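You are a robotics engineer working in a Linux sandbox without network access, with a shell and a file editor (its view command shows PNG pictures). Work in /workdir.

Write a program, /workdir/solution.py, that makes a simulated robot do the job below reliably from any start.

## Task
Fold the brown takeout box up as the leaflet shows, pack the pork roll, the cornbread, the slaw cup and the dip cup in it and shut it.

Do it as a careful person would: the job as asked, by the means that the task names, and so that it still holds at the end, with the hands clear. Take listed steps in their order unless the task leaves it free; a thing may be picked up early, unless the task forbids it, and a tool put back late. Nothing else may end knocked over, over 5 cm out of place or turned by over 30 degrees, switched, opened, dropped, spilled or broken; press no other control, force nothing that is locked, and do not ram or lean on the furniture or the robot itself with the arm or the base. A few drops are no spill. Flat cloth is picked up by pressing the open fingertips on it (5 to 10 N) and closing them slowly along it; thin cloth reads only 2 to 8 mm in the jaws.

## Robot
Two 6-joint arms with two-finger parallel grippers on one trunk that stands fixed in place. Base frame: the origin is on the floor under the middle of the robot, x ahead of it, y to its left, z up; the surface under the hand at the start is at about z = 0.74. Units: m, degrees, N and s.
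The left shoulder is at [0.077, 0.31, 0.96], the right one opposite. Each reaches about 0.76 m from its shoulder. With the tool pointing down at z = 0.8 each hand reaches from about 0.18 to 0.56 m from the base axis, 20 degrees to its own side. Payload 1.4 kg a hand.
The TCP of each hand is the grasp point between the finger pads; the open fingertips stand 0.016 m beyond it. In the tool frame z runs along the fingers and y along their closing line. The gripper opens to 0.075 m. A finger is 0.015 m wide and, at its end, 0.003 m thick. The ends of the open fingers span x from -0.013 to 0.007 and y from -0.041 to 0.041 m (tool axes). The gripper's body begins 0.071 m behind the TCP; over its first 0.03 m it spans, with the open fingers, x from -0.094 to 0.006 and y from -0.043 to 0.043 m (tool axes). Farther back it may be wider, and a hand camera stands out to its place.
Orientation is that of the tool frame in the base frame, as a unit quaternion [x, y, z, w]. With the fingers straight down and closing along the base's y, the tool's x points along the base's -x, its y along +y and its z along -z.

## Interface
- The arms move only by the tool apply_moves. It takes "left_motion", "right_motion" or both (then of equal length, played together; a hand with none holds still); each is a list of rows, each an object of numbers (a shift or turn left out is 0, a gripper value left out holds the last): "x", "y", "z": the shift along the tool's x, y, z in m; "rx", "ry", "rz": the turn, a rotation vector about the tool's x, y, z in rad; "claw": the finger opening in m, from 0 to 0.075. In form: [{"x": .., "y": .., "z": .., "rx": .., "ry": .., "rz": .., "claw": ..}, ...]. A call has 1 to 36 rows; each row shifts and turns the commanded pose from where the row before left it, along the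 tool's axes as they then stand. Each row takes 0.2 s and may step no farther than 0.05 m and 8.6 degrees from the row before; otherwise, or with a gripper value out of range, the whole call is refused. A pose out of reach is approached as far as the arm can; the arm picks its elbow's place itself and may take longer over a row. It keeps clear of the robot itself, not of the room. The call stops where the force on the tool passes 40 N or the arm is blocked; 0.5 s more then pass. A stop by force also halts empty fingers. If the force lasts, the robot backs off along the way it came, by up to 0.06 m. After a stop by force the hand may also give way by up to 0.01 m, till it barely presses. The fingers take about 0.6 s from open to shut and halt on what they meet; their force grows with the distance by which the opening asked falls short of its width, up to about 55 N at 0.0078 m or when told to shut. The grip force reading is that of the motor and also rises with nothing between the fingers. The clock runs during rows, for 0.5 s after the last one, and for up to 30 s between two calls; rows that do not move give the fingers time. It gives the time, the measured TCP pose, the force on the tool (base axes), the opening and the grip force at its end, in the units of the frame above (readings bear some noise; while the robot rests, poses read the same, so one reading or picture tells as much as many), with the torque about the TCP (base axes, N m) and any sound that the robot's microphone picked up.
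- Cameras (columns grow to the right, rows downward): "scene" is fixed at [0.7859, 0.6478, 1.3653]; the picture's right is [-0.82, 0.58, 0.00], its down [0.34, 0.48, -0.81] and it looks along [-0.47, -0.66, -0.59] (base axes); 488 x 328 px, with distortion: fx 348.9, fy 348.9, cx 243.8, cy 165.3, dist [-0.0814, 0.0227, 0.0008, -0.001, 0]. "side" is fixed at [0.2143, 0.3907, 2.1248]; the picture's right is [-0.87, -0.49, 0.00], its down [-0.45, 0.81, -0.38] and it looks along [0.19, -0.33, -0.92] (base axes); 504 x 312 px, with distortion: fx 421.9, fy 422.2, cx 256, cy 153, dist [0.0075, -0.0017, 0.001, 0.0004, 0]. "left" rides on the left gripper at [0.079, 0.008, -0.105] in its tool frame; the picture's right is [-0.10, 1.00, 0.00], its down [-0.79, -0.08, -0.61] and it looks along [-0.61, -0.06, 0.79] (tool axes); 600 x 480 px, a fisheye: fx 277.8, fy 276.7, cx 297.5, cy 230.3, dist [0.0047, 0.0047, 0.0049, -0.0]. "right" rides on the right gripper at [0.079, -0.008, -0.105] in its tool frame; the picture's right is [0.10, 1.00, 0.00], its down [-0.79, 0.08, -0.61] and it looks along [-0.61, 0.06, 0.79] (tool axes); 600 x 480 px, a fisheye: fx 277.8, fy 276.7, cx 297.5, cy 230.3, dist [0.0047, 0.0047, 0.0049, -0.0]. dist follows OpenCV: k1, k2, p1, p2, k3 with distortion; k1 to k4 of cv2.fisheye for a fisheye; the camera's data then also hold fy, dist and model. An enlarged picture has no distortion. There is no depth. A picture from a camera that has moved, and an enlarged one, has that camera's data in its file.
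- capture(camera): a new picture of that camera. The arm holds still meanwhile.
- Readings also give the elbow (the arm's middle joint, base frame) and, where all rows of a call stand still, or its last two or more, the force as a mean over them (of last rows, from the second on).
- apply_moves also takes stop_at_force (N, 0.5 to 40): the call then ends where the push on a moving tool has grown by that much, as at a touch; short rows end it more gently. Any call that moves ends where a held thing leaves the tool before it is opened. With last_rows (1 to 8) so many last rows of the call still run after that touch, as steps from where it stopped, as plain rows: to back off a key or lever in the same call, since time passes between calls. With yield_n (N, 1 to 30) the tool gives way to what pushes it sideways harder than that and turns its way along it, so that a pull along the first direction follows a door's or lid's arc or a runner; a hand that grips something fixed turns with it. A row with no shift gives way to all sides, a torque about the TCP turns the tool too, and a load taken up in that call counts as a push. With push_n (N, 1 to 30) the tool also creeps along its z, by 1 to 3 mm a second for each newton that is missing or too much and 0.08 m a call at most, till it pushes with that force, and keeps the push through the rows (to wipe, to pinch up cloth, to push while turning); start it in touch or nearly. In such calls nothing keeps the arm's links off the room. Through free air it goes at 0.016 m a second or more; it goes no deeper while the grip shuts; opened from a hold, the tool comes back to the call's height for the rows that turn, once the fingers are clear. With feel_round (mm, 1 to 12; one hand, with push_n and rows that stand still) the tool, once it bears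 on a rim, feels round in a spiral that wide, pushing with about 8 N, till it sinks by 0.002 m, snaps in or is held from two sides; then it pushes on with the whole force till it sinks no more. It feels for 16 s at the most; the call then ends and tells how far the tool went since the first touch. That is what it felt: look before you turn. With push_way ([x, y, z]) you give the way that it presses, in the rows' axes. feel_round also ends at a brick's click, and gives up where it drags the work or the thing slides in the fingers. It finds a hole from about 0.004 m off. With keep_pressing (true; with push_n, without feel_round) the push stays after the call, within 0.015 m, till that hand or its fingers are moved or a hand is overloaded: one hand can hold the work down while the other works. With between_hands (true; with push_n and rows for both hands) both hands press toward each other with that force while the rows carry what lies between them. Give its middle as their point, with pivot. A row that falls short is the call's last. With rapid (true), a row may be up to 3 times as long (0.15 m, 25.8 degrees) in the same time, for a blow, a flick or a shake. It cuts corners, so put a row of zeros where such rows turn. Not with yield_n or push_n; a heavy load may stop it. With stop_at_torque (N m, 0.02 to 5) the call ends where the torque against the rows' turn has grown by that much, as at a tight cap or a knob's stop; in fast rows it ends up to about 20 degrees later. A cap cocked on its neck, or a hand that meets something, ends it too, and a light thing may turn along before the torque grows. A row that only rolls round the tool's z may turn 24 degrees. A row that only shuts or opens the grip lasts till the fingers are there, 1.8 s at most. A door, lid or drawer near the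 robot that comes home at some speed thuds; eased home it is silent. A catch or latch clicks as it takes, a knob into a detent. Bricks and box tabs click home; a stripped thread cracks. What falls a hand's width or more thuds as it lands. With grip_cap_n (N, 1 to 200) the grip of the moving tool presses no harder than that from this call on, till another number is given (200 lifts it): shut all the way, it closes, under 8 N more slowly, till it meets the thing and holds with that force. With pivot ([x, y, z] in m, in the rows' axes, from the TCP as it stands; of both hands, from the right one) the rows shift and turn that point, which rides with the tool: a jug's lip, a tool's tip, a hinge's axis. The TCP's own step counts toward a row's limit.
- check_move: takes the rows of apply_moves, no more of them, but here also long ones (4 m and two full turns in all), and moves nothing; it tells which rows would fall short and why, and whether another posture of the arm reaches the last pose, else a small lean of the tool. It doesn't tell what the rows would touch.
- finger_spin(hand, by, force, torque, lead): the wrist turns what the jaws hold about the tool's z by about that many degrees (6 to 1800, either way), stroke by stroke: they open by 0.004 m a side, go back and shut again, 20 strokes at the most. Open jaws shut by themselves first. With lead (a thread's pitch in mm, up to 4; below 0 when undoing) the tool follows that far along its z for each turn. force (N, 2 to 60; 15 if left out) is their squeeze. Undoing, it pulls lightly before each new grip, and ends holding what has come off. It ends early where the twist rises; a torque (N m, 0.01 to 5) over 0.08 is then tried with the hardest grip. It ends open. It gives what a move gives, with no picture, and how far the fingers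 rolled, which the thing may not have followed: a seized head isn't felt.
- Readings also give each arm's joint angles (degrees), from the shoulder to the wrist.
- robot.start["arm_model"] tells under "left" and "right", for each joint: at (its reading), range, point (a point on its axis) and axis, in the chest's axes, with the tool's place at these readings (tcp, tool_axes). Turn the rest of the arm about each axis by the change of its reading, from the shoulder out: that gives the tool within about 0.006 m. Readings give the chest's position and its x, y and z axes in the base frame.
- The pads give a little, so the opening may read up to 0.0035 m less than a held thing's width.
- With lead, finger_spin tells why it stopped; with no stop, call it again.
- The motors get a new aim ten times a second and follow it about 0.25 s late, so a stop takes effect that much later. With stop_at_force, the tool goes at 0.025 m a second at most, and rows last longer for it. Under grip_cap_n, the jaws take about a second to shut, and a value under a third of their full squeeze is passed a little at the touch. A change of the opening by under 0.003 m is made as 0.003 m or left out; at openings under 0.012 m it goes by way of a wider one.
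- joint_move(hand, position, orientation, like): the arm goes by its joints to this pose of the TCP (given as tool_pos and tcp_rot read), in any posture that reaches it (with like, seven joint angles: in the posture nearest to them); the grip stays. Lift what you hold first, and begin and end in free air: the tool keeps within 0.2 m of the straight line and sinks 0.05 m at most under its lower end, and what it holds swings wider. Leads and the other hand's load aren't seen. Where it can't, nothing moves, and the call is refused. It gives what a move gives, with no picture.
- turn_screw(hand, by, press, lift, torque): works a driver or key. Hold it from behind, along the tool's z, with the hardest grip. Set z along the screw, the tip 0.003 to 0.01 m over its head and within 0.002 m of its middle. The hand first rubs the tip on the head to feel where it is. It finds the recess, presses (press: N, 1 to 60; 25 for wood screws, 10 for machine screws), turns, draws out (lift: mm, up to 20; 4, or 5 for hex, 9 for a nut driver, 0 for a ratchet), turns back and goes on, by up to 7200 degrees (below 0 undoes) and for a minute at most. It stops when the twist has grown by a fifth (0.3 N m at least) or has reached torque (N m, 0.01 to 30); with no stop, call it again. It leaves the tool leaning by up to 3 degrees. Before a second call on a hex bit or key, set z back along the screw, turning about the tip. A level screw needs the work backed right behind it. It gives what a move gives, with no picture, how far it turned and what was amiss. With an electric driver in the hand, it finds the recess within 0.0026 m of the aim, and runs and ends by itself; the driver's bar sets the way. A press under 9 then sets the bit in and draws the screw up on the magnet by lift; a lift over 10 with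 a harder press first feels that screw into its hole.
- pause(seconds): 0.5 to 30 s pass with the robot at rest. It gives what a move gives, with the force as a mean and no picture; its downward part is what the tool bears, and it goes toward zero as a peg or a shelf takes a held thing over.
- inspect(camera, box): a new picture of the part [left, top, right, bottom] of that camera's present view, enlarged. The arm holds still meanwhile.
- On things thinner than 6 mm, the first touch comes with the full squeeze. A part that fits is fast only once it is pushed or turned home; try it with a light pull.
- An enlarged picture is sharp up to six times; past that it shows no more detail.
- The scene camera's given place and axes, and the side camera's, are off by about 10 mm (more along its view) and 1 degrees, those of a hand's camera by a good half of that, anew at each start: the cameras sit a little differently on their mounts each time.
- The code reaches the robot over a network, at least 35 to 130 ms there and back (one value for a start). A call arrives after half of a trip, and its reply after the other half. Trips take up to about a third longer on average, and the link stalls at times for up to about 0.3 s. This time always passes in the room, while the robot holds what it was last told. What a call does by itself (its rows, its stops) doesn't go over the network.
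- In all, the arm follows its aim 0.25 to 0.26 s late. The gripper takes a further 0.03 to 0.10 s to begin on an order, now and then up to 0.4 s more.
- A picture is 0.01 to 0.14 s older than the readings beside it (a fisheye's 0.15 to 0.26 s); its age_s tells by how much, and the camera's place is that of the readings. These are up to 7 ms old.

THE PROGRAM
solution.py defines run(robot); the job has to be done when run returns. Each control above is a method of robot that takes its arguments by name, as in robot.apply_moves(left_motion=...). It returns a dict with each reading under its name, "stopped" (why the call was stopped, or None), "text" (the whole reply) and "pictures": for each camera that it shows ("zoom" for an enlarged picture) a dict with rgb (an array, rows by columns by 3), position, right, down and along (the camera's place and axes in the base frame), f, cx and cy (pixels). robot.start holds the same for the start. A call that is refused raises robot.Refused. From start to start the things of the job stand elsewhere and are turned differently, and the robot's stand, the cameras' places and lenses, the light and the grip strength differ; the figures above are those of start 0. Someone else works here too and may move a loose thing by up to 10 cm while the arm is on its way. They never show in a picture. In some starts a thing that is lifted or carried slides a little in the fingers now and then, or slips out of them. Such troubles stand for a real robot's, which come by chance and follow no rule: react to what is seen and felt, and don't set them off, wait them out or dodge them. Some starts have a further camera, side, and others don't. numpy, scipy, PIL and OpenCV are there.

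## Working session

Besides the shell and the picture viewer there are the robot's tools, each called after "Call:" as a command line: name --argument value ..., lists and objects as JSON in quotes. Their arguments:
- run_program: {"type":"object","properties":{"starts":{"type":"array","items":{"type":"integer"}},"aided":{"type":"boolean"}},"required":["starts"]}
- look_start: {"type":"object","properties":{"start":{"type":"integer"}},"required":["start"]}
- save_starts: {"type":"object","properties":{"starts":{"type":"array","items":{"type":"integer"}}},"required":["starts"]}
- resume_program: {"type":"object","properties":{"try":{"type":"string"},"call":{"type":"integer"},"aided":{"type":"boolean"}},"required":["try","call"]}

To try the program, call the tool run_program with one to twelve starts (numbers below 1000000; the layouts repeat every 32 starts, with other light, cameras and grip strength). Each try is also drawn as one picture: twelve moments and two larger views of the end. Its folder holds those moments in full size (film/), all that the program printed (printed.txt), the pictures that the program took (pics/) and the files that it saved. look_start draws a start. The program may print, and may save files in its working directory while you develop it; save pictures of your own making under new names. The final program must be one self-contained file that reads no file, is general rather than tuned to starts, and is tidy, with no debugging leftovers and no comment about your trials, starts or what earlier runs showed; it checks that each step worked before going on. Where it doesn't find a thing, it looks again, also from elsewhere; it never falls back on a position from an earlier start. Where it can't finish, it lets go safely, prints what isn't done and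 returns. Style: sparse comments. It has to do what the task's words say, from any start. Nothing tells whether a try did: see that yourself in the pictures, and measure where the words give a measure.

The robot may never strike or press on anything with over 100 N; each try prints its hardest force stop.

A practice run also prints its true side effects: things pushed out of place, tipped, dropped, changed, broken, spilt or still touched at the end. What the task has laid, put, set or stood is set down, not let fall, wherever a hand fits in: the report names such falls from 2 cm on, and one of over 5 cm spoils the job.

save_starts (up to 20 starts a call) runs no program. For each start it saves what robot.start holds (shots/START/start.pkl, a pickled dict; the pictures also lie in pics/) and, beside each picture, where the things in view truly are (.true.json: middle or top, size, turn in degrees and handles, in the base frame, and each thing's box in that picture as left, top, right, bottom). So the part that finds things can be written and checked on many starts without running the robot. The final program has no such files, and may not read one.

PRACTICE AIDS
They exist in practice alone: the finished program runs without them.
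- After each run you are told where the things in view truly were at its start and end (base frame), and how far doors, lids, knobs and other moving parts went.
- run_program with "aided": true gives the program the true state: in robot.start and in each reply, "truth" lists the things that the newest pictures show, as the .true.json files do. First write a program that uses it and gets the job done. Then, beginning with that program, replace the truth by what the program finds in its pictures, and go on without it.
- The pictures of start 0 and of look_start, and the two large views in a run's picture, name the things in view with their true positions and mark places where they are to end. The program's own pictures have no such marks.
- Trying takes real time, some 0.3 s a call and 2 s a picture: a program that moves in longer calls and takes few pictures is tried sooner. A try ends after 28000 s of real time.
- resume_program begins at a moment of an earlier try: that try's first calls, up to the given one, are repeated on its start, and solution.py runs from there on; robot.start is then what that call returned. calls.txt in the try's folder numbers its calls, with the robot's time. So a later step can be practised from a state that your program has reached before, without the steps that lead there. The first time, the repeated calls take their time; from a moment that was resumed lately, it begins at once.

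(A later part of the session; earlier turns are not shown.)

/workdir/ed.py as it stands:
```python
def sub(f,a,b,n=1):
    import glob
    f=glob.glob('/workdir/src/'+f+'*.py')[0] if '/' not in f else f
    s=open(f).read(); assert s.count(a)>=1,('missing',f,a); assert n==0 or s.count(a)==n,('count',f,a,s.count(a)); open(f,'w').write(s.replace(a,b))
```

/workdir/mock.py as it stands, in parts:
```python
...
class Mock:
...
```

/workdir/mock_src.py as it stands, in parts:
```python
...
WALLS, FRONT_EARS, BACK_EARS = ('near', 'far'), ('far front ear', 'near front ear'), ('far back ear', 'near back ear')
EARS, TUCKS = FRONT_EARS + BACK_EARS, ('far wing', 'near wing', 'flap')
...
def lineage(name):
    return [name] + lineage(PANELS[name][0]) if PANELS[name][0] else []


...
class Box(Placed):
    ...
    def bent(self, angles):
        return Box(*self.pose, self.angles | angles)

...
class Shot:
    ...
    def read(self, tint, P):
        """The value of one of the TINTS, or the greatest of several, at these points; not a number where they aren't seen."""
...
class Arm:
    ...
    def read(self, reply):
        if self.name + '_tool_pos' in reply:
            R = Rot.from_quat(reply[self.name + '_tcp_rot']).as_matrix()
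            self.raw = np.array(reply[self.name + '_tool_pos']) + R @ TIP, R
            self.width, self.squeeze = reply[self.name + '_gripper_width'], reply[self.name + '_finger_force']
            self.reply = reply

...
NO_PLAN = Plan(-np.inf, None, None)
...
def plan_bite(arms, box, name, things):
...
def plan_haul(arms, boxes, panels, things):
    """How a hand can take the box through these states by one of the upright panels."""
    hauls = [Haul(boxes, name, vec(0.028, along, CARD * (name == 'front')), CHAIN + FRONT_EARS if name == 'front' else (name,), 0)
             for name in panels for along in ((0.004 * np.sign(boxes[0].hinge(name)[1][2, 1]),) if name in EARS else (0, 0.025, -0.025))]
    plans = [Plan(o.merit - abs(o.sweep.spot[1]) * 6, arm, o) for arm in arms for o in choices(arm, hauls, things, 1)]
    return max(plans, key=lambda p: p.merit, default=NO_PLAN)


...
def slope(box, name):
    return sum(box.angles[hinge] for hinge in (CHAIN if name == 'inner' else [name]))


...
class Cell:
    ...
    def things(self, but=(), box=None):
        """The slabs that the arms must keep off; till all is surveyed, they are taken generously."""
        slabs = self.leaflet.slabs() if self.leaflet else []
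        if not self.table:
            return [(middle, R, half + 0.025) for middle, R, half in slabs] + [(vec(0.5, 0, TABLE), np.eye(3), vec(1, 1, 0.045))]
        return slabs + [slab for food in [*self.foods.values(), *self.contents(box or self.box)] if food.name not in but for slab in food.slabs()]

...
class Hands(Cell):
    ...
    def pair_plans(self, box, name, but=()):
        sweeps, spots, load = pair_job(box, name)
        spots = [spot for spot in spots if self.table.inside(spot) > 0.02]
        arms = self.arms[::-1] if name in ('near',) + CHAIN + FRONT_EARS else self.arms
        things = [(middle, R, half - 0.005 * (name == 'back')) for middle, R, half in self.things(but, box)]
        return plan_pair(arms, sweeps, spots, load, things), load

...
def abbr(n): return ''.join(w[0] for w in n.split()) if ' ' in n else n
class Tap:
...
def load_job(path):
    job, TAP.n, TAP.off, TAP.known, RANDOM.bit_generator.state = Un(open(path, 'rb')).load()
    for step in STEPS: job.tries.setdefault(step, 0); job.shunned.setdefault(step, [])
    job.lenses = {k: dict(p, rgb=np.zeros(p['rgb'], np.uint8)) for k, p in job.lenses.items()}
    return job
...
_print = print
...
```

```bash
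cd /workdir && cat src/d_arm.py src/f_cell.py
```

```text
# Joint offsets, the shoulder's shift and turn, the camera's shift and turn, the fingertip's shift, and the joints' sag.
CAL_SIGMA = np.r_[1, 1.5, 2, 4, 3, 3, [0.012] * 3, [0.008] * 3, 0.008, 0.008, 0.012, [0.02] * 3, 0.002, 0.001, 0.002, 1.5, 1.5, 3, 3]
LAG = 0.085
FRICTION = vec(0.28, 0.62, 0.46, 0.35, 0.35, 0.43)
SHORTFALL = re.compile(r'(left|right) hand out of reach.*?\(row (\d+):.*?short by ([\d.]+) m')
SOUNDS = re.compile(r'heard: (.*)')


class Arm:
    """Poses are the fingertip's place and the tool's axes: raw as read, cmd as commanded, goal as truly wanted."""

    def __init__(self, robot, name):
        self.robot, self.name, self.other = robot, name, None
        self.cal, self.bias, self.going = np.zeros(len(CAL_SIGMA)), np.zeros(6), np.zeros(6)
        self.shift = self.burden = ZERO
        self.read(robot.start)
        self.cmd = self.goal = self.raw
        self.claw, self.adrift, self.moving, self.watched, self.clicks, self.overloads = WIDE, False, False, None, 0, 0
        p, R = told_pose(robot.start['pictures'][name])
        self.mount = self.raw[1].T @ (p - self.raw[0]), self.raw[1].T @ R

    def read(self, reply):
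        if self.name + '_tool_pos' in reply:
            R = Rot.from_quat(reply[self.name + '_tcp_rot']).as_matrix()
            self.raw = np.array(reply[self.name + '_tool_pos']) + R @ TIP, R
            self.width, self.squeeze = reply[self.name + '_gripper_width'], reply[self.name + '_finger_force']
            self.reply = reply

    def offsets(self, q, cal):
        """How far the joints truly stand from their readings."""
        pts, R = links(self.name, q)
        mass, out = pts[4] - R @ vec(0.04, 0, 0.13), hor(q[..., 0])
        levers = [((mass - p) * way).sum(-1) for p, way in zip(pts, (out, out, out, np.cross(UP, out)))]
        return cal[:6] + np.stack([0 * levers[0], *levers, 0 * levers[0]], -1) * np.r_[0, cal[21:25], 0] / 0.3

    def mounted(self, points, cal):
        s = shoulder(self.name)
        return (points - s) @ expm(cal[9:12]).T + s + cal[6:9] + self.shift

    def pose(self, q, cal=None):
        cal = self.cal if cal is None else cal
        p, R = fk(self.name, q + self.offsets(q, cal))
        return self.mounted(p + R @ cal[18:21], cal), expm(cal[9:12]) @ R

    def body(self, q, width=0.0, shape=body):
        centres, radii = shape(self.name, q + self.offsets(q, self.cal), width)
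        return np.float32(self.mounted(centres, self.cal)), radii

    def solve(self, tip, R):
        """Joint readings that put the fingertip there, and the degrees left to the nearest limit."""
        cal, B, s = self.cal, expm(self.cal[9:12]), shoulder(self.name)
        q, reach = ik(self.name, (tip - cal[6:9] - self.shift - s) @ B + s - B.T @ R @ cal[18:21], B.T @ R)
        q = q - self.offsets(q - cal[:6], cal)
        return q, np.minimum(slack(q), reach * 600)

    def joints(self, tip, R):
        return self.solve(tip, R)[0]

    def lens(self, cal):
        p, R = self.mount
        return p + R @ cal[12:15] - cal[18:21], R @ expm(cal[15:18])

    def camera(self, q, cal=None):
        cal = self.cal if cal is None else cal
        (p, R), (eye, axes) = self.pose(q, cal), self.lens(cal)
        return p + R @ eye, R @ axes

    def tip_pixel(self, picture, y, cal, back=0.0):
        eye, axes = self.lens(cal)
        return project(picture, (vec(0.0055, y, -back) - eye) @ axes)

    @property
    def q(self):
        return ik(self.name, *self.raw)[0]

    @property
    def pos(self):
        return self.pose(self.q)[0]

    def target(self, tip, R, force=ZERO, torque=ZERO, going=0):
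        """What to command so that the soft joints get there and push with this force."""
        q = self.joints(tip, R)
        twist = jacobian(self.name, q).T @ np.r_[force + self.burden, torque]
        return fk(self.name, q + self.bias + going * FRICTION + np.degrees(twist / GAINS))

    def bearable(self, tip, R, force, lag=LAG):
        """The share of this force under which the tool still counts as following."""
        return min(1.0, lag / max(norm(self.target(tip, R, force)[0] - self.target(tip, R)[0]), 1e-6))

    def targets(self, way):
        q, found = self.joints(*self.goal), []
        for point in way:
            q, before = self.joints(point.tip, point.R), q
            self.going = np.clip(self.going + wrap(q - before) / 0.25, -1, 1)
            found.append(self.target(*point[:4], self.going))
        self.goal = way[-1][:2]
        return [self.cmd] + found

    def path(self, way, **options):
        play({self: way}, **options)

    def go(self, tip, R=None, **options):
        self.path([Point(tip, self.goal[1] if R is None else R)], **options)

    def grip(self, claw, cap):
        self.path([Point(*self.goal, claw=claw, rows=2)], grip_cap_n=cap)

    def check(self, within=0.013):
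        if norm(self.pos - self.goal[0]) > within:
            log('   off by', (self.pos - self.goal[0]) * 1000, self.bias, self.going)  #D
            raise Failed(f'something is in the way of the {self.name} hand')

    def settle(self, times=3):
        for k in range(times):
            p, R = self.pose(self.q)
            SETTLE.write(f'{TAP.n} {self.name} {k} {np.round((p - self.goal[0]) * 1000, 1)} {np.round(wrap(self.joints(*self.goal) - self.q), 2).tolist()} {np.round(self.going, 1)} {np.round(self.bias, 2).tolist()}\n')  #D
            if norm(self.goal[0] - p) < 0.0015 + 0.0006 * k and norm(logm(self.goal[1] @ R.T)) < 0.015 + 0.005 * k:
                break
            error = wrap(self.joints(*self.goal) - self.q)
            back = (error * self.going < 0) & (np.abs(error) > 0.1)
            self.bias = np.clip(self.bias + 0.9 * error * ~back, -2, 2)
            self.going = np.where(back, np.sign(error), self.going)
            self.go(*self.goal)

    def calm(self):
        """Waits till both arms are at rest, since their cameras' pictures come late."""
        for _ in range(4):
            if self.moving or self.other.moving:
                reply = self.robot.pause(seconds=0.5)
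                for arm in self, self.other:
                    before = arm.raw
                    arm.read(reply)
                    arm.moving = apart(before, arm.raw) > 0.003

    def take_stock(self):
        self.goal = self.pose(self.q)

    def resync(self):
        """In free air, makes the commanded pose known again after a call that ended early."""
        p, R = self.cmd = self.raw
        try:
            self.read(self.robot.joint_move(hand=self.name, position=list(p - R @ TIP), orientation=list(Rot.from_matrix(R).as_quat()),
                                            like=list(self.reply[self.name + '_joint angles'])))
            self.adrift = False
        except self.robot.Refused:
            pass
        self.take_stock()


Point = namedtuple('Point', 'tip R force torque claw rows', defaults=(ZERO, ZERO, None, 1))


def blend(a, b, share):
    return a[0] + (b[0] - a[0]) * share, a[1] @ expm(logm(a[1].T @ b[1]) * share)


def row(a, b):
    return np.r_[a[1].T @ (b[0] - a[0] - (b[1] - a[1]) @ TIP), logm(a[1].T @ b[1])]


def apart(a, b):
    return norm(row(a, b) * [1, 1, 1, 0.12, 0.12, 0.12])


def send(poses, claws, options):
    """Commands the poses row by row; tells why that was stopped, if it was, and which hands fell short."""
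    arms = list(poses)
    for first in range(0, len(claws[arms[0]]), 36):
        rows = range(first, min(first + 36, len(claws[arms[0]])))
        motions = {arm.name + '_motion': [dict(zip(('x', 'y', 'z', 'rx', 'ry', 'rz'), row(*poses[arm][i:i + 2]).tolist()), **claws[arm][i]) for i in rows]
                   for arm in arms}
        reply = arms[0].robot.apply_moves(**motions, **options)
        short = {name: (first + int(number), float(by)) for name, number, by in SHORTFALL.findall(reply['text'])}
        last = min([number for number, _ in short.values()] + [rows.stop])
        arms[0].clicks += ''.join(SOUNDS.findall(reply['text'])[:1]).count('click')
        for arm in arms[0], arms[0].other:
            arm.read(reply)
        for arm in arms:
            a, b = poses[arm][last - 1:last + 1]
            arm.cmd, arm.moving, arm.watched = arm.raw if reply['stopped'] else b, True, None
            if arm.name in short and not reply['stopped']:
                arm.cmd = blend(a, b, max(0, 1 - short[arm.name][1] / (norm(b[0] - a[0]) + 1e-6)))
            arm.adrift |= bool(reply['stopped']) or arm.name in short
            arm.overloads += 'passed its limit' in (reply['stopped'] or '')
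        if reply['stopped'] or short:
            return reply['stopped'] or '', short
    return '', {}


def play(ways, step=0.03, turn=7.5, slips=3, **options):
    """Takes one or both hands through their points at the same moments. It goes on so many times after card has slipped from the fingers,
    or after the second hand has fallen short."""
    arms = list(ways)
    targets = {arm: arm.targets(ways[arm]) for arm in arms}
    poses, claws = {arm: [arm.cmd] for arm in arms}, {arm: [] for arm in arms}
    for k in range(len(ways[arms[0]])):
        legs = [row(*targets[arm][k:k + 2]) for arm in arms]
        count = int(max(max(norm(leg[:3]) / step + 1, np.degrees(norm(leg[3:])) / turn + 1, ways[arm][k].rows) for leg, arm in zip(legs, arms)))
        for arm in arms:
            claw = ways[arm][k].claw
            arm.claw = arm.claw if claw is None else float(np.clip(claw, 0, WIDE))
            poses[arm] += [blend(*targets[arm][k:k + 2], (i + 1) / count) for i in range(count)]
            claws[arm] += [{} if claw is None else {'claw': arm.claw}] + [{}] * (count - 1)
    stopped, short = send(poses, claws, options)
    if slips and ('left the tool' in stopped or not stopped and short and arms[0].name not in short):
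        k = np.argmin([apart(arms[0].pose(arms[0].q), point) for point in ways[arms[0]]])
        play({arm: way[k:] for arm, way in ways.items() if arm.name not in short}, step, turn, slips - 1, **options)
    elif stopped or apart(arms[0].cmd, poses[arms[0]][-1]) > 0.025:
        raise Failed(f'the {arms[0].name} arm was held up ({stopped or "out of reach"})')


def calibrate(arms, box, views, tips, pictures):
    """Fits each arm's errors, and the blank's pose, to the cameras' places over the blank and to the fingertips' pixels."""
    start, count = box.pose, len(CAL_SIGMA)

    def residuals(x):
        box.set(*(start + x[:3] * [0.02, 0.02, 3]))
        out = [x]
        for i, arm in enumerate(arms):
            cal, tip = x[3 + i * count:3 + (i + 1) * count] * CAL_SIGMA, -arm.mount[0] @ arm.mount[1]
            q, eyes, axes = (np.array(part) for part in zip(*views[arm]))
            p, R = arm.camera(q, cal)
            out += [(p + R @ tip - box.w(eyes + axes @ tip)).ravel() / 0.0008, logm(R @ np.swapaxes(box.R @ axes, 1, 2)).ravel() / 0.004]
            out += [(arm.tip_pixel(pictures[arm.name], y, cal) - uv) / 0.3 for y, *uv in tips[arm]]
        return np.concatenate(out)

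    x = least_squares(residuals, np.zeros(3 + count * len(arms)), max_nfev=6).x
    x = least_squares(residuals, x, loss='soft_l1', f_scale=2, max_nfev=10).x
    for i, arm in enumerate(arms):
        arm.cal = x[3 + i * count:3 + (i + 1) * count] * CAL_SIGMA
    return np.median(np.abs(residuals(x)[len(x):]))


# How unsure the places of a fixed camera and of a hand's camera are, in metres and radians.
ROUGH, FINE = ((0.012, 0.02), (0.012, 0.07)), ((0.0005, 0.001), (0.002, 0.006))
REACHES = 0.04, 0.025, 0.015, 0.008, 0.004, 0.002


class Cell:
    """What is known of the things on the table, and the moves and pictures by which it is learnt."""

    def __init__(self, robot):
        self.robot, self.lenses = robot, robot.start['pictures']
        self.arms = Arm(robot, 'right'), Arm(robot, 'left')
        self.arms[0].other, self.arms[1].other = self.arms[::-1]
        self.gains = {name: balance(picture) for name, picture in self.lenses.items()}
        self.fixed = {name: told_pose(picture) for name, picture in self.lenses.items() if name not in SIDE}
        self.box, self.leaflet, self.table = Box(0.4, 0, 180), None, None
        self.foods, self.packed, self.focus = {}, {}, vec(0, 0.05, 0.02)

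    def contents(self, box):
        return [Food(name, *box.w(x, y, 0)[:2], box.yaw + turn, TABLE + CARD) for name, (x, y, turn) in self.packed.items()]

    def things(self, but=(), box=None):
        """The slabs that the arms must keep off; till all is surveyed, they are taken generously."""
        slabs = self.leaflet.slabs() if self.leaflet else []
        if not self.table:
            return [(middle, R, half + 0.025) for middle, R, half in slabs] + [(vec(0.5, 0, TABLE), np.eye(3), vec(1, 1, 0.045))]
        return slabs + [slab for food in [*self.foods.values(), *self.contents(box or self.box)] if food.name not in but for slab in food.slabs()]

    def balls(self, arm):
        return cloud(arm, arm.q, ik(arm.name, *arm.cmd)[0], arm.claw)

    def way_to(self, arm, tip, R, claw=0.0, other=None):
        arm.shift = ZERO
        way = route(arm, arm.q, arm.joints(tip, R), self.box, self.things(), other or self.balls(arm.other), max(claw, arm.claw))
        return np.r_[[arm.q], way]

    def follow(self, arm, way, claw=0.0):
        if arm.adrift:
            arm.resync()
        arm.bias, arm.burden = np.zeros(6), ZERO
        arm.take_stock()
        arm.path([Point(*pose, claw=claw) for pose in thin(arm, way)], step=0.048, turn=8.4, grip_cap_n=200)

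    def travel(self, arm, tip, R, claw=0.0):
        self.follow(arm, self.way_to(arm, tip, R, claw), claw)

    def rest(self, arm, target, others=()):
        other = [np.concatenate(part) for part in zip(bulk(*self.balls(arm.other)), *others)]
        q = plan_rest(arm, self.lenses[arm.name], target, self.box, self.things(), [eye for eye, _ in self.fixed.values()], other)
        self.travel(arm, *arm.pose(q), arm.claw)
        arm.watched = target

    def watch(self, arms=None, target=None):
        target = self.box.w(self.focus) if target is None else target
        for arm in arms or sorted(self.arms, key=lambda a: -a.pos[2]):
            if arm.watched is None or norm(arm.watched - target) > 0.1:
                self.rest(arm, target)

    def make_way(self, arm, balls):
        if ball_gap(*self.balls(arm), *balls) < 0.06:
            self.rest(arm, self.box.w(self.focus), [bulk(*balls)])

    def clear_for(self, arm, poses):
        """Gets the other arm out of the way of this one's points."""
        q = np.array([arm.joints(*point[:2]) for point in poses])
        self.make_way(arm.other, cloud(arm, q, [loaded(arm.name, a, point[2]) for a, point in zip(q, poses)], WIDE))

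    def shot(self, name, doubts=FINE, zoom=None, picture=None):
        """A new picture; of a fixed camera, the part that shows the given points."""
        self.arms[0].calm()
        arm = {arm.name: arm for arm in self.arms}.get(name)
        eye, R = arm.camera(arm.q) if arm else self.fixed[name]
        if zoom is not None and not arm:
            uv, size = project(self.lenses[name], (zoom - eye) @ R), np.array(self.lenses[name]['rgb'].shape[1::-1])
            part = np.r_[np.clip(uv.min(0) - 10, 0, size - 60), np.clip(uv.max(0) + 10, 60, size)]
            picture = self.robot.inspect(camera=name, box=part.astype(int).tolist())['pictures']['zoom']
        picture = picture or self.robot.capture(camera=name)['pictures'][name]
        balls = [np.concatenate(part) for part in zip(*(a.body(a.q, a.width, screen) for a in self.arms))]
        return Shot(picture, (eye, R), doubts[bool(arm)], self.gains[name], balls, TRUNK)

    def shots(self, P, hands=None):
        return [self.shot(name, zoom=P) for name in [*self.fixed, *(arm.name for arm in hands or self.arms)]]

    def around(self, margin):
        return np.concatenate([self.box.rim() + way * margin for way in (UP, *hor(vec(0, 90, 180, 270)))])

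    def find_things(self):
        """Finds the blank and the leaflet roughly, from other places if need be."""
        shots = [self.shot(name, ROUGH, picture=picture) for name, picture in self.lenses.items()]
        for y, turn in ((0.42, 20), (0.22, 0), (0.32, 45), (None, None)):
            box = find_blank(shots)
            self.leaflet = find_leaflet(shots) if box else None
            if self.leaflet:
                self.box = box
                return
            for arm in self.arms if y else ():
                self.travel(arm, vec(0.27, y * SIDE[arm.name], 1.0), rz(-turn * SIDE[arm.name]) @ frame(lean(0, 15), hor(180)), WIDE)
            shots = [self.shot(name, ROUGH) for name in self.lenses]
        raise Failed('the blank and its leaflet are not to be seen')

    def fingertips(self, arm, pictures):
        """The pixels of the open fingers' tips on which several pictures agree."""
        tips = []
        for y in vec(-1, 1) * (arm.width / 2 + 0.0013):
            guess, lower = (arm.tip_pixel(pictures[0], y, arm.cal, back) for back in (0, 0.01))
            found = [find_fingertip(picture, self.gains[arm.name], guess, guess - lower) for picture in pictures]
            found = np.reshape([uv for uv in found if uv is not None], (-1, 2))
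            log('   tips', arm.name, guess, (found - guess).T)  #D
            found = found[(norm(found - found[:, None]) < 1.5).sum(1) > max(1, len(found) / 2)]
            tips += [(y, *np.median(found, 0))] if len(found) else []
        return tips

    def calibrate(self):
        """Learns each arm's errors from its camera's views of the blank."""
        views, pictures, tips = ({arm: [] for arm in self.arms} for _ in range(3))
        for count in (8, 4, 4):
            for arm in [arm for arm in self.arms if len(views[arm]) < 6 or not tips[arm]]:
                tour = plan_views(arm, self.lenses[arm.name], self.box, self.things(), count)
                self.make_way(arm.other, cloud(arm, tour, tour, WIDE))
                for q in tour:
                    self.travel(arm, *arm.pose(q), WIDE)
                    shot = self.shot(arm.name, ROUGH)
                    pictures[arm].append(shot.lens)
                    if refine(self.box, [shot], REACHES, ZERO)[0] >= 45:
                        views[arm].append((arm.q, self.box.b(shot.eye), self.box.R.T @ shot.R))
            if min(map(len, views.values())) >= 4:
                calibrate(self.arms, self.box, views, tips, self.lenses)
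                tips = {arm: self.fingertips(arm, pictures[arm]) for arm in self.arms}
                note('views', views={a.name: views[a] for a in views}, tips={a.name: tips[a] for a in tips}, box=self.box.pose)  #D
                misfit = calibrate(self.arms, self.box, views, tips, self.lenses)
                log('   misfit %.2f' % misfit, [len(v) for v in views.values()], self.box.pose * [1000, 1000, 1], *[a.cal / CAL_SIGMA for a in self.arms])  #D
                if misfit < 2 and all(len(views[arm]) >= 6 and tips[arm] for arm in self.arms):
                    return
        raise Failed('the hands\' cameras have seen too little of the blank')

    def survey(self):
        """Brings the cameras and the arms into one frame and finds all things in it."""
        self.find_things()
        self.calibrate()
        self.watch()
        for name in self.fixed:
            shot = self.shot(name, ROUGH, self.around(0.04))
            count = refine(self.box, [shot], REACHES, ZERO)[0]
            log('   fixed', name, count, (shot.eye - self.fixed[name][0]) * 1000, np.degrees(logm(shot.R @ self.fixed[name][1].T)))  #D
            self.fixed[name] = (shot.eye, shot.R) if count > 50 else None
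        self.fixed = {name: pose for name, pose in self.fixed.items() if pose}
        shots = [self.shot(name) for name in [*self.fixed, *SIDE]]
        locate(self.leaflet, shots, (0.03, 0.03, 5), (0.02, 0.012, 0.008), 1000)
        table = find_table(shots[:len(self.fixed)] or shots, self.box)
        self.find_foods(Food.KINDS, self.box.w(0, -0.36, 0), 0.36)
        table.bear(np.concatenate([self.box.w(PANELS['base'][3]), [self.leaflet.c]] + [food.balls()[0] for food in self.foods.values()]))
        self.table = table

    def spot(self, name, shots, near, spread, floor=TABLE):
        """Looks for one food in the pictures."""
        others = [slab for food in [*self.foods.values(), *self.contents(self.box)] if food.name != name for slab in food.slabs()]
        others += self.leaflet.slabs() + (self.box.shape() if name == 'pork roll' and floor == TABLE else [])
        found = find_food(name, [shot.without(others) for shot in shots], near, spread, self.box.slabs(), floor)
        note('food', name=name, shots=shots, near=near, spread=spread, others=others, floor=floor, found=found, box=self.box, leaflet=self.leaflet)  #D
        found = judge_food(self, name, found, near, spread, floor)  #D
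        return found

    def find_foods(self, names, near, spread):
        """Finds the foods on the table round that place, else further off."""
        names = sorted(names, key=lambda name: name == 'pork roll')
        for shift, wider in ((ZERO, 0), (vec(0, 0.15, 0), 0.1), (vec(0.1, -0.15, 0), 0.2), (vec(-0.1, 0, 0), 0.3)):
            self.watch(target=near + shift)
            shots = self.shots(near + hor(np.arange(0, 360, 45)) * (spread + wider))
            for name in list(names):
                self.foods.pop(name, None)
                found = self.spot(name, shots, near, spread + wider)
                if found:
                    self.foods[name] = found
                    names.remove(name)
            if not names:
                return
        raise Failed(f'the {names[0]} is not to be seen')

    def look(self, turned=(), spread=0.0, hands=None):
        """Fits the box to new pictures: its pose within the spread, and the hinges that may have turned far."""
        if not hands:
            self.watch()
        shots = [shot.without(self.things()) for shot in self.shots(self.around(spread + 0.02), hands)]
        note('look', shots=shots, box=self.box, turned=turned, spread=spread, things=self.things(), still=bool(hands))  #D
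        seen = any(fit_box(self.box, shots, turned, within, () if hands else WALLS + ('front', 'inner', 'back', 'lid') + TUCKS) for within in (spread, 0.13))
        seen = judge(self, seen)  #D
        if not seen:
            raise Failed('the box is not to be made out')

    def glance(self, arm):
        """Checks from close by that the box is where it was, and takes up the arm's small error."""
        shot = self.shot(arm.name).without(self.things())
        note('glance', shots=[shot], box=self.box, things=self.things(), arm=arm.name, tip=arm.pos)  #D
        tip, box = (arm.pos - shot.eye) @ shot.R, self.box.bent({})
        count = refine(box, [shot], (0.008, 0.004, 0.002), ZERO, {name: 2 for name in NAMES if box.angles[name]})[0]
        share, seen = outline_share(box, [shot])
        log('   glance', arm.name, count, '%.2f' % share, seen, (shot.eye + shot.R @ tip - arm.pos) * 1000)  #D
        if seen > 40 and share < 0.3:
            raise Failed('the box has moved')
        if count > 30:
            arm.shift = arm.shift + capped(shot.eye + shot.R @ tip - arm.pos, 0.005)
```

```bash
cd /workdir && cat /tmp/mock/10/log.txt | cut -c1-170 | grep -E "^==|try|haul|carry|drag|Trouble" | sed -n 12,70p; ls; ls /tmp/mock/10
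```

```text
 try far front ear [350. -130. 111.] cost 6.76 merit 0.46
 try far front ear [350. -170. 119.] cost 7.81 merit 0.46
 try far front ear [370. -130. 127.] cost 8.16 merit 0.46
 try far front ear [370. -170. 135.] cost 8.43 merit 0.46
 try far front ear [370. -130. 143.] cost 8.74 merit 0.46
 try far front ear [350. -130. 111.] cost 8.76 merit 0.46
 try far front ear [370. -90. 119.] cost 8.86 merit 0.46
 try far front ear [350. -210. 143.] cost 9.17 merit 0.46
 haul 1.00 right 1 [370. -90. 119.] [350. -130. 111.]
 try far front ear [350. -130. 111.] cost 6.76 merit 0.46
 try far front ear [350. -170. 119.] cost 7.81 merit 0.46
 try far front ear [370. -130. 127.] cost 8.16 merit 0.46
 try far front ear [370. -170. 135.] cost 8.43 merit 0.46
 try far front ear [370. -130. 143.] cost 8.74 merit 0.46
 try far front ear [350. -130. 111.] cost 8.76 merit 0.46
 try far front ear [370. -90. 119.] cost 8.86 merit 0.46
 try far front ear [350. -210. 143.] cost 9.17 merit 0.46
== near front ear (try 1) call 157 t 246 cpu 45 [350. -130. 111.]
== far back ear (try 1) call 177 t 277 cpu 48 [350. -130. 111.]
 try far back ear [450. 10. 135.] cost 5.57 merit 0.80
 carry 0.42 pork roll right [13.7 -0. 12.5] [-0.7 0. -0.7] [320. -390. -140.] -0
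 carry 0.17 cornbread right [-3.2 0.8 24.2] [-0.8 0.2 -0.6] [695. -45. -152.] 0
 haul 1.00 left 1 [350. -130. 111.] [450. 10. 135.]
== near back ear (try 1) call 230 t 367 cpu 56 [450. 10. 135.]
== inner (try 1) call 250 t 397 cpu 61 [450. 10. 135.]
 try inner [310. -170. 119.] cost 4.20 merit 0.01
 try inner [330. -230. 143.] cost 4.45 merit 0.01
 try inner [330. -190. 143.] cost 4.87 merit 0.26
 try inner [310. -210. 127.] cost 4.95 merit 0.26
 try inner [330. -150. 151.] cost 5.57 merit 0.47
 try inner [330. -130. 119.] cost 5.74 merit 0.47
 try inner [350. -210. 127.] cost 5.76 merit 0.47
 try inner [330. -270. 143.] cost 5.88 merit 0.47
PRINT Trouble at the step "inner": there is no room for the pork roll
== inner (try 1) call 250 t 397 cpu 66 [450. 10. 135.]
 try inner [310. -170. 119.] cost 4.20 merit 0.01
 try inner [330. -230. 143.] cost 4.45 merit 0.01
 try inner [330. -190. 143.] cost 4.87 merit 0.26
 try inner [310. -210. 127.] cost 4.95 merit 0.26
 try inner [330. -130. 119.] cost 5.74 merit 0.26
 try inner [350. -210. 127.] cost 5.76 merit 0.26
 try inner [330. -270. 143.] cost 5.88 merit 0.26
 try inner [330. -90. 135.] cost 5.98 merit 0.26
PRINT Trouble at the step "inner": there is no room for the pork roll
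== inner (try 1) call 250 t 397 cpu 69 [450. 10. 135.]
 try inner [310. -170. 119.] cost 4.20 merit 0.01
 try inner [330. -230. 143.] cost 4.45 merit 0.01
 try inner [310. -210. 127.] cost 4.95 merit 0.05
 try inner [330. -130. 119.] cost 5.74 merit 0.05
 try inner [350. -210. 127.] cost 5.76 merit 0.05
 try inner [330. -270. 143.] cost 5.88 merit 0.05
 try inner [330. -90. 135.] cost 5.98 merit 0.18
 try inner [330. -150. 135.] cost 5.98 merit 0.18
PRINT Trouble at the step "inner": there is no place for the step "inner"
== inner (try 1) call 250 t 397 cpu 72 [450. 10. 135.]
 try inner [310. -170. 119.] cost 4.20 merit 0.01
 try inner [330. -230. 143.] cost 4.45 merit 0.01
 try inner [310. -210. 127.] cost 4.95 merit 0.05
 try inner [330. -130. 119.] cost 5.74 merit 0.05
blank.png
build.py
dbg
dev
ed.py
f26.err
f4.err
fmap.py
fmap26.txt
fmap4.txt
found.pkl
geo.py
last.sh
lay.py
lay2.py
layouts.pkl
ld.py
lg.sh
lint.py
lock
log.txt
m.png
m2.png
mk.sh
mock.py
mock1.txt
mock_src.py
mont.py
nip3.py
nipstat.py
nipstat2.py
nt.py
obs.pkl
old
ov.py
pics
res.sh
runs
settle.txt
shots
smap.py
solution.py
src
src_091
src_092
src_095
src_096
src_bak1
src_bak2
start0
t.py
t1.py
t2.py
t3.py
t4.py
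t5.py
t_dip.py
t_ear.py
t_emap.py
t_fit.py
t_food.py
t_front.py
t_look.py
t_ov.py
t_scan.py
t_tint.py
t_vis.py
tools
tp.py
tv.py
x_mix.txt
x_nip.txt
x_nip2.txt
x_nip3.txt
x_nip4.txt
x_roll.txt
ck_129.pkl
ck_157.pkl
ck_177.pkl
ck_2.pkl
ck_230.pkl
ck_250.pkl
ck_76.pkl
log.txt
```

```bash
cd /workdir && cat dbg/dbg.py | sed -n 1,200p; cat ld.py; grep -H "^== top" runs/096_start*/log.txt | cut -c1-120
```

```text
import pickle, time, sys, traceback, resource
np.set_printoptions(suppress=True, linewidth=220, precision=1)
LOG = None
SETTLE = open("settle.txt", "w", buffering=1)
TAP = None
def log(*a):
    global LOG
    LOG = LOG or open('log.txt', 'w')
    print(re.sub(r' +', ' ', ' '.join(str(x) for x in a)).replace('[ ', '['), file=LOG, flush=True)
LONG = {'back wall': 'back', 'right back ear': 'near back ear', 'right side': 'near', 'left back ear': 'far back ear', 'lid': 'lid', 'left side': 'far', 'right lid wing': 'near wing', 'front wall': 'front',
        'left lid wing': 'far wing', 'right front ear': 'near front ear', 'wall top': 'top', 'inner wall': 'inner', 'left front ear': 'far front ear', 'lid flap': 'flap'}
def abbr(n): return ''.join(w[0] for w in n.split()) if ' ' in n else n
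class Tap:
    def __init__(s, robot, n=0):
        s.r, s.start, s.Refused, s.n, s.t = robot, robot.start, robot.Refused, n, 0
        s.now, s.known, s.off, s.last = {}, {}, None, robot.start
        s.take(robot.start, True)
        for p in s.start.get('pictures', {}).values(): p['call'] = 0
    def take(s, r, moved):
        if moved: s.now = {}
        for t in r.get('truth') or []:
            if t['name'] == 'brown takeout box': s.now['box'] = (*t['centre'][:2], t['yaw'], t['tilt'])
            elif 'now' in t: s.now[LONG[t['name'][18:]]] = t['now']
            elif t['name'] in Food.KINDS: s.now[t['name']] = (*t['centre'], t['yaw'], t['tilt'])
        s.known.update(s.now)
    def __getattr__(s, name):
        def call(**kw):
            try: r = getattr(s.r, name)(**kw)
            except s.Refused as e:
                log('REFUSED', name, e); raise
            s.n += 1; s.last = r; s.t = r.get('t', s.t)
            s.take(r, name not in ('capture', 'inspect'))
            for p in (r.get('pictures') or {}).values(): p['call'] = s.n
            if name not in ('capture', 'inspect'):
                x = ' | '.join(l for l in r['text'].split('\n') if not l.startswith(('t:', 'left_', 'right_', 'left joints', 'right joints', 'chest', 'stops so far', 'truth')))[:330]
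                if r.get('stopped') or 'heard' in x or 'out of reach' in x or name == 'joint_move': log('  !!', s.n, name, x)
            return r
        return call
def tstr(name=None):
    o = TAP.now; b = o.get('box')
    out = f"<{b[0]*1000:.0f} {b[1]*1000:.0f} {b[2] % 360:.0f}{' t%d' % b[3] if b[3] else ''}> " if b else ''
    keys = [k for k in NAMES if k in o and (k in name if isinstance(name, (list, tuple)) else k == name if name else abs(o[k]) > 1.6)]
    return out + ' '.join(f'{abbr(k)}={o[k]:.0f}' for k in keys)
def fstr(name):
    f = TAP.now.get(name)
    return '<%.0f %.0f %.0f %.0f t%.0f>' % (f[0] * 1000, f[1] * 1000, f[2] * 1000, f[3], f[4]) if f else '<?>'
def say(arm, t, tip, slid):
    names = CHAIN if t.name == 'inner' else ['back', 'lid'] if t.name == 'lid' else ['back', 'lid', 'flap'] if isinstance(t, Cage) else [t.name]
    rel = {'near': ['near front ear'], 'far': ['far front ear']}.get(t.name, [t.name.split()[0]] if 'ear' in t.name.split() else ['back', 'lid'] if 'wing' in t.name else list(WALLS + FRONT_EARS) if t.name == 'inner' else [])
    if SAY: SAY(arm, t)
    log('    ', TAP.n, abbr(t.name), ' '.join('%.0f' % t.box.angles[n] for n in names), 'err', np.round((arm.pos - tip) @ t.box.R * 1000).astype(int), 'pin', np.round((slid @ t.box.R * 1000)[:2]).astype(int), tstr(list(names) + rel))
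def st(tag, p, a):
    c, Q = a.pose(a.q); w = a.width; s = np.sign(Q[:, 1] @ p.M[:, 0]); d = Q[:, 1] * s * (w / 2 + 0.001)
    O = p.box.bent({p.name: 0}).hinge(p.name)[0]; c = c + Q[:, 0] * p.corner
    f = lambda v: '(%.1f %.1f)' % tuple(((v - O) @ p.M * 1000)[::2])
    log('    ', TAP.n, tag, 'A', f(c - d), 'B', f(c + d), 'phi %.1f' % np.degrees(np.arcsin(unit(d)[2])), 'w %.1f' % (w * 1e3), 'sq', a.squeeze, 'F %.0f' % norm(vec(*a.reply.get(a.name + '_wrist_force', ZERO))), tstr(CHAIN if p.name == 'inner' else p.name))
class Pk(pickle.Pickler):
    def persistent_id(s, o):
        if isinstance(o, type) and globals().get(o.__name__) is o and o.__module__ == Box.__module__: return o.__name__
        if o is TAP and o is not None: return 'TAP'
class Un(pickle.Unpickler):
    def persistent_load(s, k): return globals()[k]
NOTES = None
def note(kind, **data):
    global NOTES
    NOTES = NOTES or open('notes.pkl', 'wb')
    if 'shots' in data: data['shots'] = [(*s.args, {k: v for k, v in s.lens.items() if k != 'rgb'}) for s in data['shots']]
    Pk(NOTES).dump(dict(data, kind=kind, call=TAP.n, truth=dict(TAP.now), known=dict(TAP.known), off=TAP.off)); NOTES.flush()
OVERRIDE = True
def true_pose():
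    b = TAP.now.get('box')
    return None if b is None or TAP.off is None else vec(*b[:3]) + TAP.off
def judge(cell, seen):
    box, p = cell.box, true_pose()
    if p is None:
        log('  LOOK', TAP.n, seen, box.pose * [1000, 1000, 1], ' '.join('%s=%.0f' % (abbr(k), v) for k, v in box.angles.items() if v)); return seen
    e = box.pose - p; e[2] = wrap(e[2])
    bad = norm(e[:2]) > 0.008 or abs(e[2]) > 2.5 or not seen
    true = dict(TAP.now)
    if 'top' in true and 'inner' in true: true['inner'] += true['top'] - box.angles['top']
    else: true.pop('inner', None)
    true.pop('top', None)
    wrong = [k for k in NAMES if k in true and abs(true[k] - box.angles[k]) > (8 if k != 'inner' or true[k] < 120 else 30)]
    log('  LOOK', TAP.n, seen, 'err', e * [1000, 1000, 1], ' '.join('%s=%.0f/%s' % (abbr(k), v, '%.0f' % true[k] if k in true else '?') for k, v in box.angles.items() if v or abs(true.get(k, 0)) > 2), 'WRONG' * bool(bad or wrong), wrong or '')
    if OVERRIDE:
        if bad: box.set(*p)
        box.angles.update({k: true[k] for k in wrong})
        return True
    return seen
def judge_food(cell, name, found, near, spread, floor):
    f = TAP.now.get(name)
    if TAP.off is None and 'box' in TAP.known:
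        TAP.off = cell.box.pose - TAP.known['box'][:3]; TAP.off[2] = wrap(TAP.off[2]); log('  off', TAP.off * [1000, 1000, 1])
    if f is None:
        log('  FOOD', TAP.n, name, found and found.pose * [1000, 1000, 1], found and '%.2f %.0f' % found.fit); return found
    true = Food(name, *(vec(*f[:2]) + TAP.off[:2]), f[3], floor)
    there = (np.abs(true.c - near)[:2] < spread).all()
    e = None
    if found:
        e = found.pose - true.pose; per = true.turns()[1]; e[2] = 0 if true.round else (e[2] + per / 2) % per - per / 2
    bad = there != bool(found) and (not found or norm(e[:2]) > 0.015) or found and (norm(e[:2]) > 0.015 or abs(e[2]) > 10)
    log('  FOOD', TAP.n, name, 'err', None if e is None else e * [1000, 1000, 1], found and '%.2f %.0f' % found.fit, 'WRONG' * bool(bad), '' if there else 'not there')
    return (true if there else None) if bad and OVERRIDE else found
class Halt(Exception): pass
HALT = lambda job, step: False
def checkpoint(job, step):
    log('== %s (try %d) call %d t %.0f cpu %.0f' % (step, job.tries[step] + 1, TAP.n, TAP.t, time.process_time()), job.box.pose * [1000, 1000, 1])
    with open('ck_%d.pkl' % TAP.n, 'wb') as f:
        pics = job.lenses; job.lenses = {k: dict(p, rgb=np.broadcast_to(np.uint8(0), p['rgb'].shape).shape) for k, p in pics.items()}
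        Pk(f).dump((job, TAP.n, TAP.off, TAP.known, RANDOM.bit_generator.state)); job.lenses = pics
    if HALT(job, step): raise Halt()
def load_job(path):
    job, TAP.n, TAP.off, TAP.known, RANDOM.bit_generator.state = Un(open(path, 'rb')).load()
    for step in STEPS: job.tries.setdefault(step, 0); job.shunned.setdefault(step, [])
    job.lenses = {k: dict(p, rgb=np.zeros(p['rgb'], np.uint8)) for k, p in job.lenses.items()}
    return job
RESUME = SAY = None
VARY = lambda down, inward, edge: (inward, edge)
EXTRA = None
_print = print
def print(*a, **k):
    if 'file' not in k: log('PRINT', *a)
    _print(*a, **k)
def run(robot):
    global TAP
    TAP = Tap(robot)
    global RESUME
    if isinstance(RESUME, dict): RESUME = next((p for t, p in RESUME.items() if abs(t - robot.start['t']) < 1.01), None)
    job = load_job(RESUME) if RESUME else Job(TAP)
    try:
        try:
            if not RESUME: job.survey()
            EXTRA(job) if EXTRA else job.work()
        except (Failed, robot.Refused) as reason:
            print(f'Stopped: {reason}. Not done: {", ".join(job.left())}.')
            job.free_hands()
    except Halt: pass
    except Exception: log(traceback.format_exc())
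    log('END call', TAP.n, 't', TAP.t, 'cpu %.0f' % time.process_time(), 'mem', resource.getrusage(0).ru_maxrss // 1024, ' '.join('%s=%.0f' % (abbr(k), TAP.known[k]) for k in NAMES if k in TAP.known))
def layout_of(start):
    lay = pickle.load(open('/workdir/layouts.pkl', 'rb'))
    c = next(t for t in start['truth'] if t['name'] == 'brown takeout box')
    return min(lay if isinstance(lay, dict) else range(len(lay)), key=lambda n: norm(vec(*lay[n]['box'][:2]) - c['centre'][:2]) + abs(wrap(lay[n]['box'][2] - c['yaw'])) / 300)
import sys,os
_argv=sys.argv[:]; sys.argv=sys.argv[:1]
exec(open('/workdir/mock.py').read().split("if __name__")[0])
os.chdir('/workdir'); sys.argv=_argv
def notes(run):
    f=open(f'/workdir/runs/{run}/notes.pkl','rb')
    while True:
        try: yield Un(f).load()
        except EOFError: return
runs/096_start1/log.txt:== top (try 1) call 698 t 965 cpu 156 [343.2 -49.9 151.3]
runs/096_start1/log.txt:== top (try 2) call 738 t 1012 cpu 159 [338.6 -49.5 151.8]
runs/096_start1/log.txt:== top (try 2) call 784 t 1073 cpu 167 [340.9 -44.8 151.7]
runs/096_start1/log.txt:== top (try 3) call 805 t 1100 cpu 170 [339.8 -43. 151.8]
runs/096_start13/log.txt:== top (try 1) call 695 t 962 cpu 159 [409.1 -142.9 188.1]
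runs/096_start13/log.txt:== top (try 2) call 712 t 982 cpu 161 [410.9 -142.5 188.3]
runs/096_start13/log.txt:== top (try 2) call 752 t 1022 cpu 170 [398.5 -157.2 192.3]
runs/096_start13/log.txt:== top (try 3) call 770 t 1051 cpu 172 [395.4 -156.5 192.3]
runs/096_start13/log.txt:== top (try 3) call 821 t 1123 cpu 179 [395.5 -154.7 192.1]
runs/096_start17/log.txt:== top (try 1) call 746 t 1013 cpu 150 [430.1 -212.6 -172.5]
runs/096_start17/log.txt:== top (try 2) call 766 t 1039 cpu 153 [431.1 -212.2 -172.9]
runs/096_start17/log.txt:== top (try 2) call 826 t 1120 cpu 159 [425.9 -205.2 -170.2]
runs/096_start19/log.txt:== top (try 1) call 661 t 913 cpu 134 [414.3 -120.3 -165.2]
runs/096_start19/log.txt:== top (try 2) call 682 t 939 cpu 137 [417.7 -120. -165.4]
runs/096_start19/log.txt:== top (try 2) call 743 t 1017 cpu 143 [417.3 -118.1 -165. ]
runs/096_start19/log.txt:== top (try 3) call 779 t 1060 cpu 147 [412.8 -121.6 -164.1]
runs/096_start19/log.txt:== top (try 3) call 829 t 1140 cpu 158 [399.2 -55.2 -173.7]
runs/096_start3/log.txt:== top (try 1) call 616 t 855 cpu 104 [322.6 -179.1 151.3]
runs/096_start3/log.txt:== top (try 2) call 655 t 900 cpu 114 [374.3 -48.7 135.2]
runs/096_start3/log.txt:== top (try 3) call 695 t 948 cpu 117 [373.8 -49.4 135.3]
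runs/096_start3/log.txt:== top (try 3) call 735 t 991 cpu 124 [335. -74.6 138.7]
runs/096_start3/log.txt:== top (try 4) call 773 t 1044 cpu 130 [391.7 -30.7 135. ]
runs/096_start3/log.txt:== top (try 4) call 821 t 1110 cpu 136 [388.5 -32.9 135.6]
runs/096_start7/log.txt:== top (try 1) call 558 t 786 cpu 113 [326.4 -180. 158.8]
runs/096_start7/log.txt:== top (try 2) call 598 t 835 cpu 117 [324.5 -173.2 159.1]
runs/096_start7/log.txt:== top (try 2) call 649 t 895 cpu 124 [324.4 -173.4 158.9]
runs/096_start7/log.txt:== top (try 3) call 649 t 895 cpu 124 [324.4 -173.4 158.9]
runs/096_start7/log.txt:== top (try 3) call 684 t 939 cpu 130 [324.5 -173.7 158.9]
runs/096_start7/log.txt:== top (try 4) call 702 t 966 cpu 134 [389. -51.2 135.6]
runs/096_start7/log.txt:== top (try 4) call 733 t 1000 cpu 141 [377.9 -52.4 137.1]
```

```bash
cd /workdir && cat > t_top.py <<'EOF'
exec(open('/workdir/ld.py').read())
TAP=Tap(Mock(1))
for s,c in ((1,698),(13,695),(17,746),(19,661),(3,616),(7,558)):
    job=load_job(f'/workdir/runs/096_start{s}/ck_{c}.pkl'); box=job.box
    out=[s,{abbr(k):round(v) for k,v in box.angles.items() if v}]
    for wall in WALLS:
        boxes=[box.bent({wall:a}) for a in (box.angles[wall],90,95)]
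        m,arm,o=plan_haul(job.arms,boxes,[n for n in WALLS+EARS if wall in lineage(n)],job.things())
        out.append((wall,round(float(m),2),o and o.sweep.touches[0].name))
    plans,_=job.pair_plans(box,'top')
    out.append([round(float(p.merit),2) for p in plans[:3]])
    _print(*out)
EOF
python3 t_top.py
```

```text
Traceback (most recent call last):
  File "/workdir/t_top.py", line 10, in <module>
    plans,_=job.pair_plans(box,'top')
            ~~~~~~~~~~~~~~^^^^^^^^^^^
  File "/workdir/mock_src.py", line 2106, in pair_plans
    sweeps, spots, load = pair_job(box, name)
                          ~~~~~~~~^^^^^^^^^^^
  File "/workdir/mock_src.py", line 1646, in pair_job
    return [(rollover if name == 'top' else front_sweep)(box, a) for a in (-0.02, 0, 0.02)], spots((-0.05, 0, 0.05), (0, 0.03, 0.06)), 10
            ~~~~~~~~~~~~~~~~~~~~~~~~~~~~~~~~~~~~~~~~~~~~^^^^^^^^
  File "/workdir/mock_src.py", line 1362, in rollover
    stops = [(-1, -6, 50, 3), (8, -8, 48, 5)] * hooked + [stop for stop in stops if np.degrees(np.arctan2(stop[0], -stop[1])) > top + inner + 8]
            ~~~~~~~~~~~~~~~~~~~~~~~~~~~~~~~~~~^~~~~~~~
TypeError: can't multiply sequence by non-int of type 'numpy.bool'
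```

```bash
cd /workdir && PYTHONPATH=. python3 - <<'EOF'
from ed import sub
sub('e',"    hooked = top + inner > 60\n","    hooked = bool(top + inner > 60)\n")
EOF
grep -n "\] \* " src/*.py | grep -v "\] \* [0-9(]" | cut -c1-200; python3 t_top.py
```

```text
src/a_core.py:138:        pts.append(pts[-1] + (A @ ry(angle))[..., 2] * length)
src/b_model.py:46:        ways += [np.cross(unit(b - a), UP)] * count
src/b_model.py:157:        P = np.einsum('nij,nj->ni', R[owner], rim) + t[owner] + up * face[:, None] * CARD / 2
src/b_model.py:242:        Q = np.float32(Q[:, :2] / Q[:, 2:] * norm(eye - self.c) * 1000)
src/c_see.py:18:    return np.stack([lens['cx'] + lens['f'] * u, lens['cy'] + lens.get('fy', lens['f']) * v], -1)
src/c_see.py:26:        angle = r / (1 + lens['dist'][0] * r * r)
src/c_see.py:28:    return unit(np.concatenate([xy, 1 + lens.get('dist', [0])[0] * r * r], -1))
src/c_see.py:216:        light = shot.read('light', P[:, None] + N[:, None] * np.arange(-0.002, 0.0021, 0.001)[:, None])
src/c_see.py:245:    uv = guess + a[..., None] * side - b[..., None] * up
src/c_see.py:316:            below = np.float32(((shot.eye - P) * out).sum(-1) > 0)[..., None] * np.float32(UP * 0.02)
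src/d_arm.py:219:        box.set(*(start + x[:3] * [0.02, 0.02, 3]))
src/d_arm.py:222:            cal, tip = x[3 + i * count:3 + (i + 1) * count] * CAL_SIGMA, -arm.mount[0] @ arm.mount[1]
src/d_arm.py:232:        arm.cal = x[3 + i * count:3 + (i + 1) * count] * CAL_SIGMA
src/e_plan.py:199:        return Rs[..., 1] * np.sign(Rs[..., 1] @ -self.box.R[:, 1])[..., None] * self.width / 2
src/e_plan.py:221:        return drift - self.box.R[:, 1] * max(0, drift @ self.box.R[:, 1] - 0.005)
src/e_plan.py:256:    stops = [(-1, -6, 50, 3), (8, -8, 48, 5)] * hooked + [stop for stop in stops if np.degrees(np.arctan2(stop[0], -stop[1])) > top + inner + 8]
src/e_plan.py:356:        corner = R[..., 0] * self.corner[..., None]
src/e_plan.py:358:        torque = np.cross(corner + across * (2 * share - 1), force) - self.M[:, 1] * twist
src/e_plan.py:461:        return self.P - self.turn[:, 2] * jut(Rs, self.turn[:, 2])[..., None]
src/e_plan.py:633:    rays = tip - eye + R[..., 1] * vec(-0.06, 0.06)[:, None, None]
src/e_plan.py:688:    return box.shape() + [(O + M[:, 0] * span(step), M, vec(0.035, 0.04, 0.02))]
src/e_plan.py:702:    raised = np.r_[rim[moving], rim[rim[:, 2] > TABLE + 0.04]] * [1, 1, 0] + UP * 0.82
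src/g_hands.py:135:            force = axes[:, 2] * norm(touch.force) * np.clip(0.044 / (0.044 - short), 1, 1.35) * min(1, 0.35 * (step + 1))
src/g_hands.py:136:            force = force * arm.bearable(arm.pos, R, force) + axes[:, 0] * np.clip(pull + 200 * short, -4, 5)
src/g_hands.py:347:        self.clear_for(arm, [(touch.P - touch.turn @ option.R[:, 2] * back, touch.turn @ option.R, ZERO) for touch in touches for back in (0, 0.06)])
src/h_job.py:71:            log('  try', step, poses[k] * [1000, 1000, 1], 'cost %.2f merit %.2f' % (cost[k], best[0]))  #D
1 {'front': 47, 'inner': 23, 'near': 78, 'nbe': 88, 'nfe': 93, 'far': 84, 'fbe': 87, 'ffe': 90} ('near', 1.0, 'near') ('far', 1.0, 'far') [0.96, 0.96, 0.93]
13 {'front': 47, 'inner': 21, 'near': 82, 'nbe': 88, 'nfe': 92, 'far': 78, 'fbe': 90, 'ffe': 90} ('near', 1.0, 'near') ('far', 0.97, 'far back ear') [0.94, 0.94, 0.91]
17 {'front': 48, 'inner': 22, 'near': 81, 'nbe': 88, 'nfe': 92, 'far': 81, 'fbe': 88, 'ffe': 94} ('near', 1.0, 'near') ('far', 0.97, 'far back ear') [0.93, 0.91]
19 {'front': 47, 'inner': 23, 'near': 78, 'nbe': 86, 'nfe': 89, 'far': 78, 'fbe': 89, 'ffe': 88} ('near', 1.0, 'near') ('far', 0.97, 'far back ear') [0.92, 0.91, 0.89]
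3 {'front': 46, 'inner': 23, 'near': 76, 'nbe': 85, 'nfe': 91, 'far': 81, 'fbe': 85, 'ffe': 91} ('near', 0.98, 'near front ear') ('far', 1.0, 'far') [0.94, 0.91, 0.9]
7 {'front': 43, 'inner': 30, 'near': 82, 'nbe': 84, 'nfe': 90, 'far': 82, 'fbe': 85, 'ffe': 93} ('near', 0.98, 'near front ear') ('far', 1.0, 'far') [0.98, 0.95, 0.95]
```

```bash
cd /workdir && PYTHONPATH=. python3 - <<'EOF'
from ed import sub
sub('g',"""            merit, arm, bite = plan_bite(arms, self.box, name, self.things())
            if merit < 0.1 or slope(self.box, name) >= least:
                break
""","""            merit, arm, bite = plan_bite(arms, self.box, name, self.things()) if slope(self.box, name) < least else NO_PLAN
            if merit < 0.1:
                break
""")
EOF
cut -c1-200 mock1.txt | head -40; cat build.py
```

```text
Trouble at the step "shut": there is no place for the step "shut"
Trouble at the step "shut": there is no place for the step "shut"
Trouble at the step "shut": there is no place for the step "shut"
Trouble at the step "shut": there is no place for the step "shut"
Trouble at the step "shut": there is no place for the step "shut"
Trouble at the step "shut": there is no place for the step "shut"
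0 FAILED the step "shut" does not succeed t 658 calls 387 cpu 152 near far ffe nfe fbe nbe S:pork D112 top S:corn pack fw H179 nw flap H161 back !SHUT !SHUT !SHUT !SHUT !SHUT !SHUT
#!/usr/bin/env python3
# build.py dev [tail text from stdin] | final
import sys, glob, re
src = ''.join(open(f).read() for f in sorted(glob.glob('/workdir/src/?_*.py')))
def dev(tail=''): return src + open('/workdir/dbg/dbg.py').read() + tail
def final(): return ''.join(l for l in src.splitlines(True) if not l.rstrip().endswith('#D'))
if __name__ == '__main__':
    text = final() if sys.argv[1] == 'final' else dev(' '.join(sys.argv[2:]).replace('\\n', '\n') + '\n')
    compile(text, 'solution.py', 'exec')
    open('/workdir/solution.py', 'w').write(text); print(len(text.splitlines()), 'lines')
```

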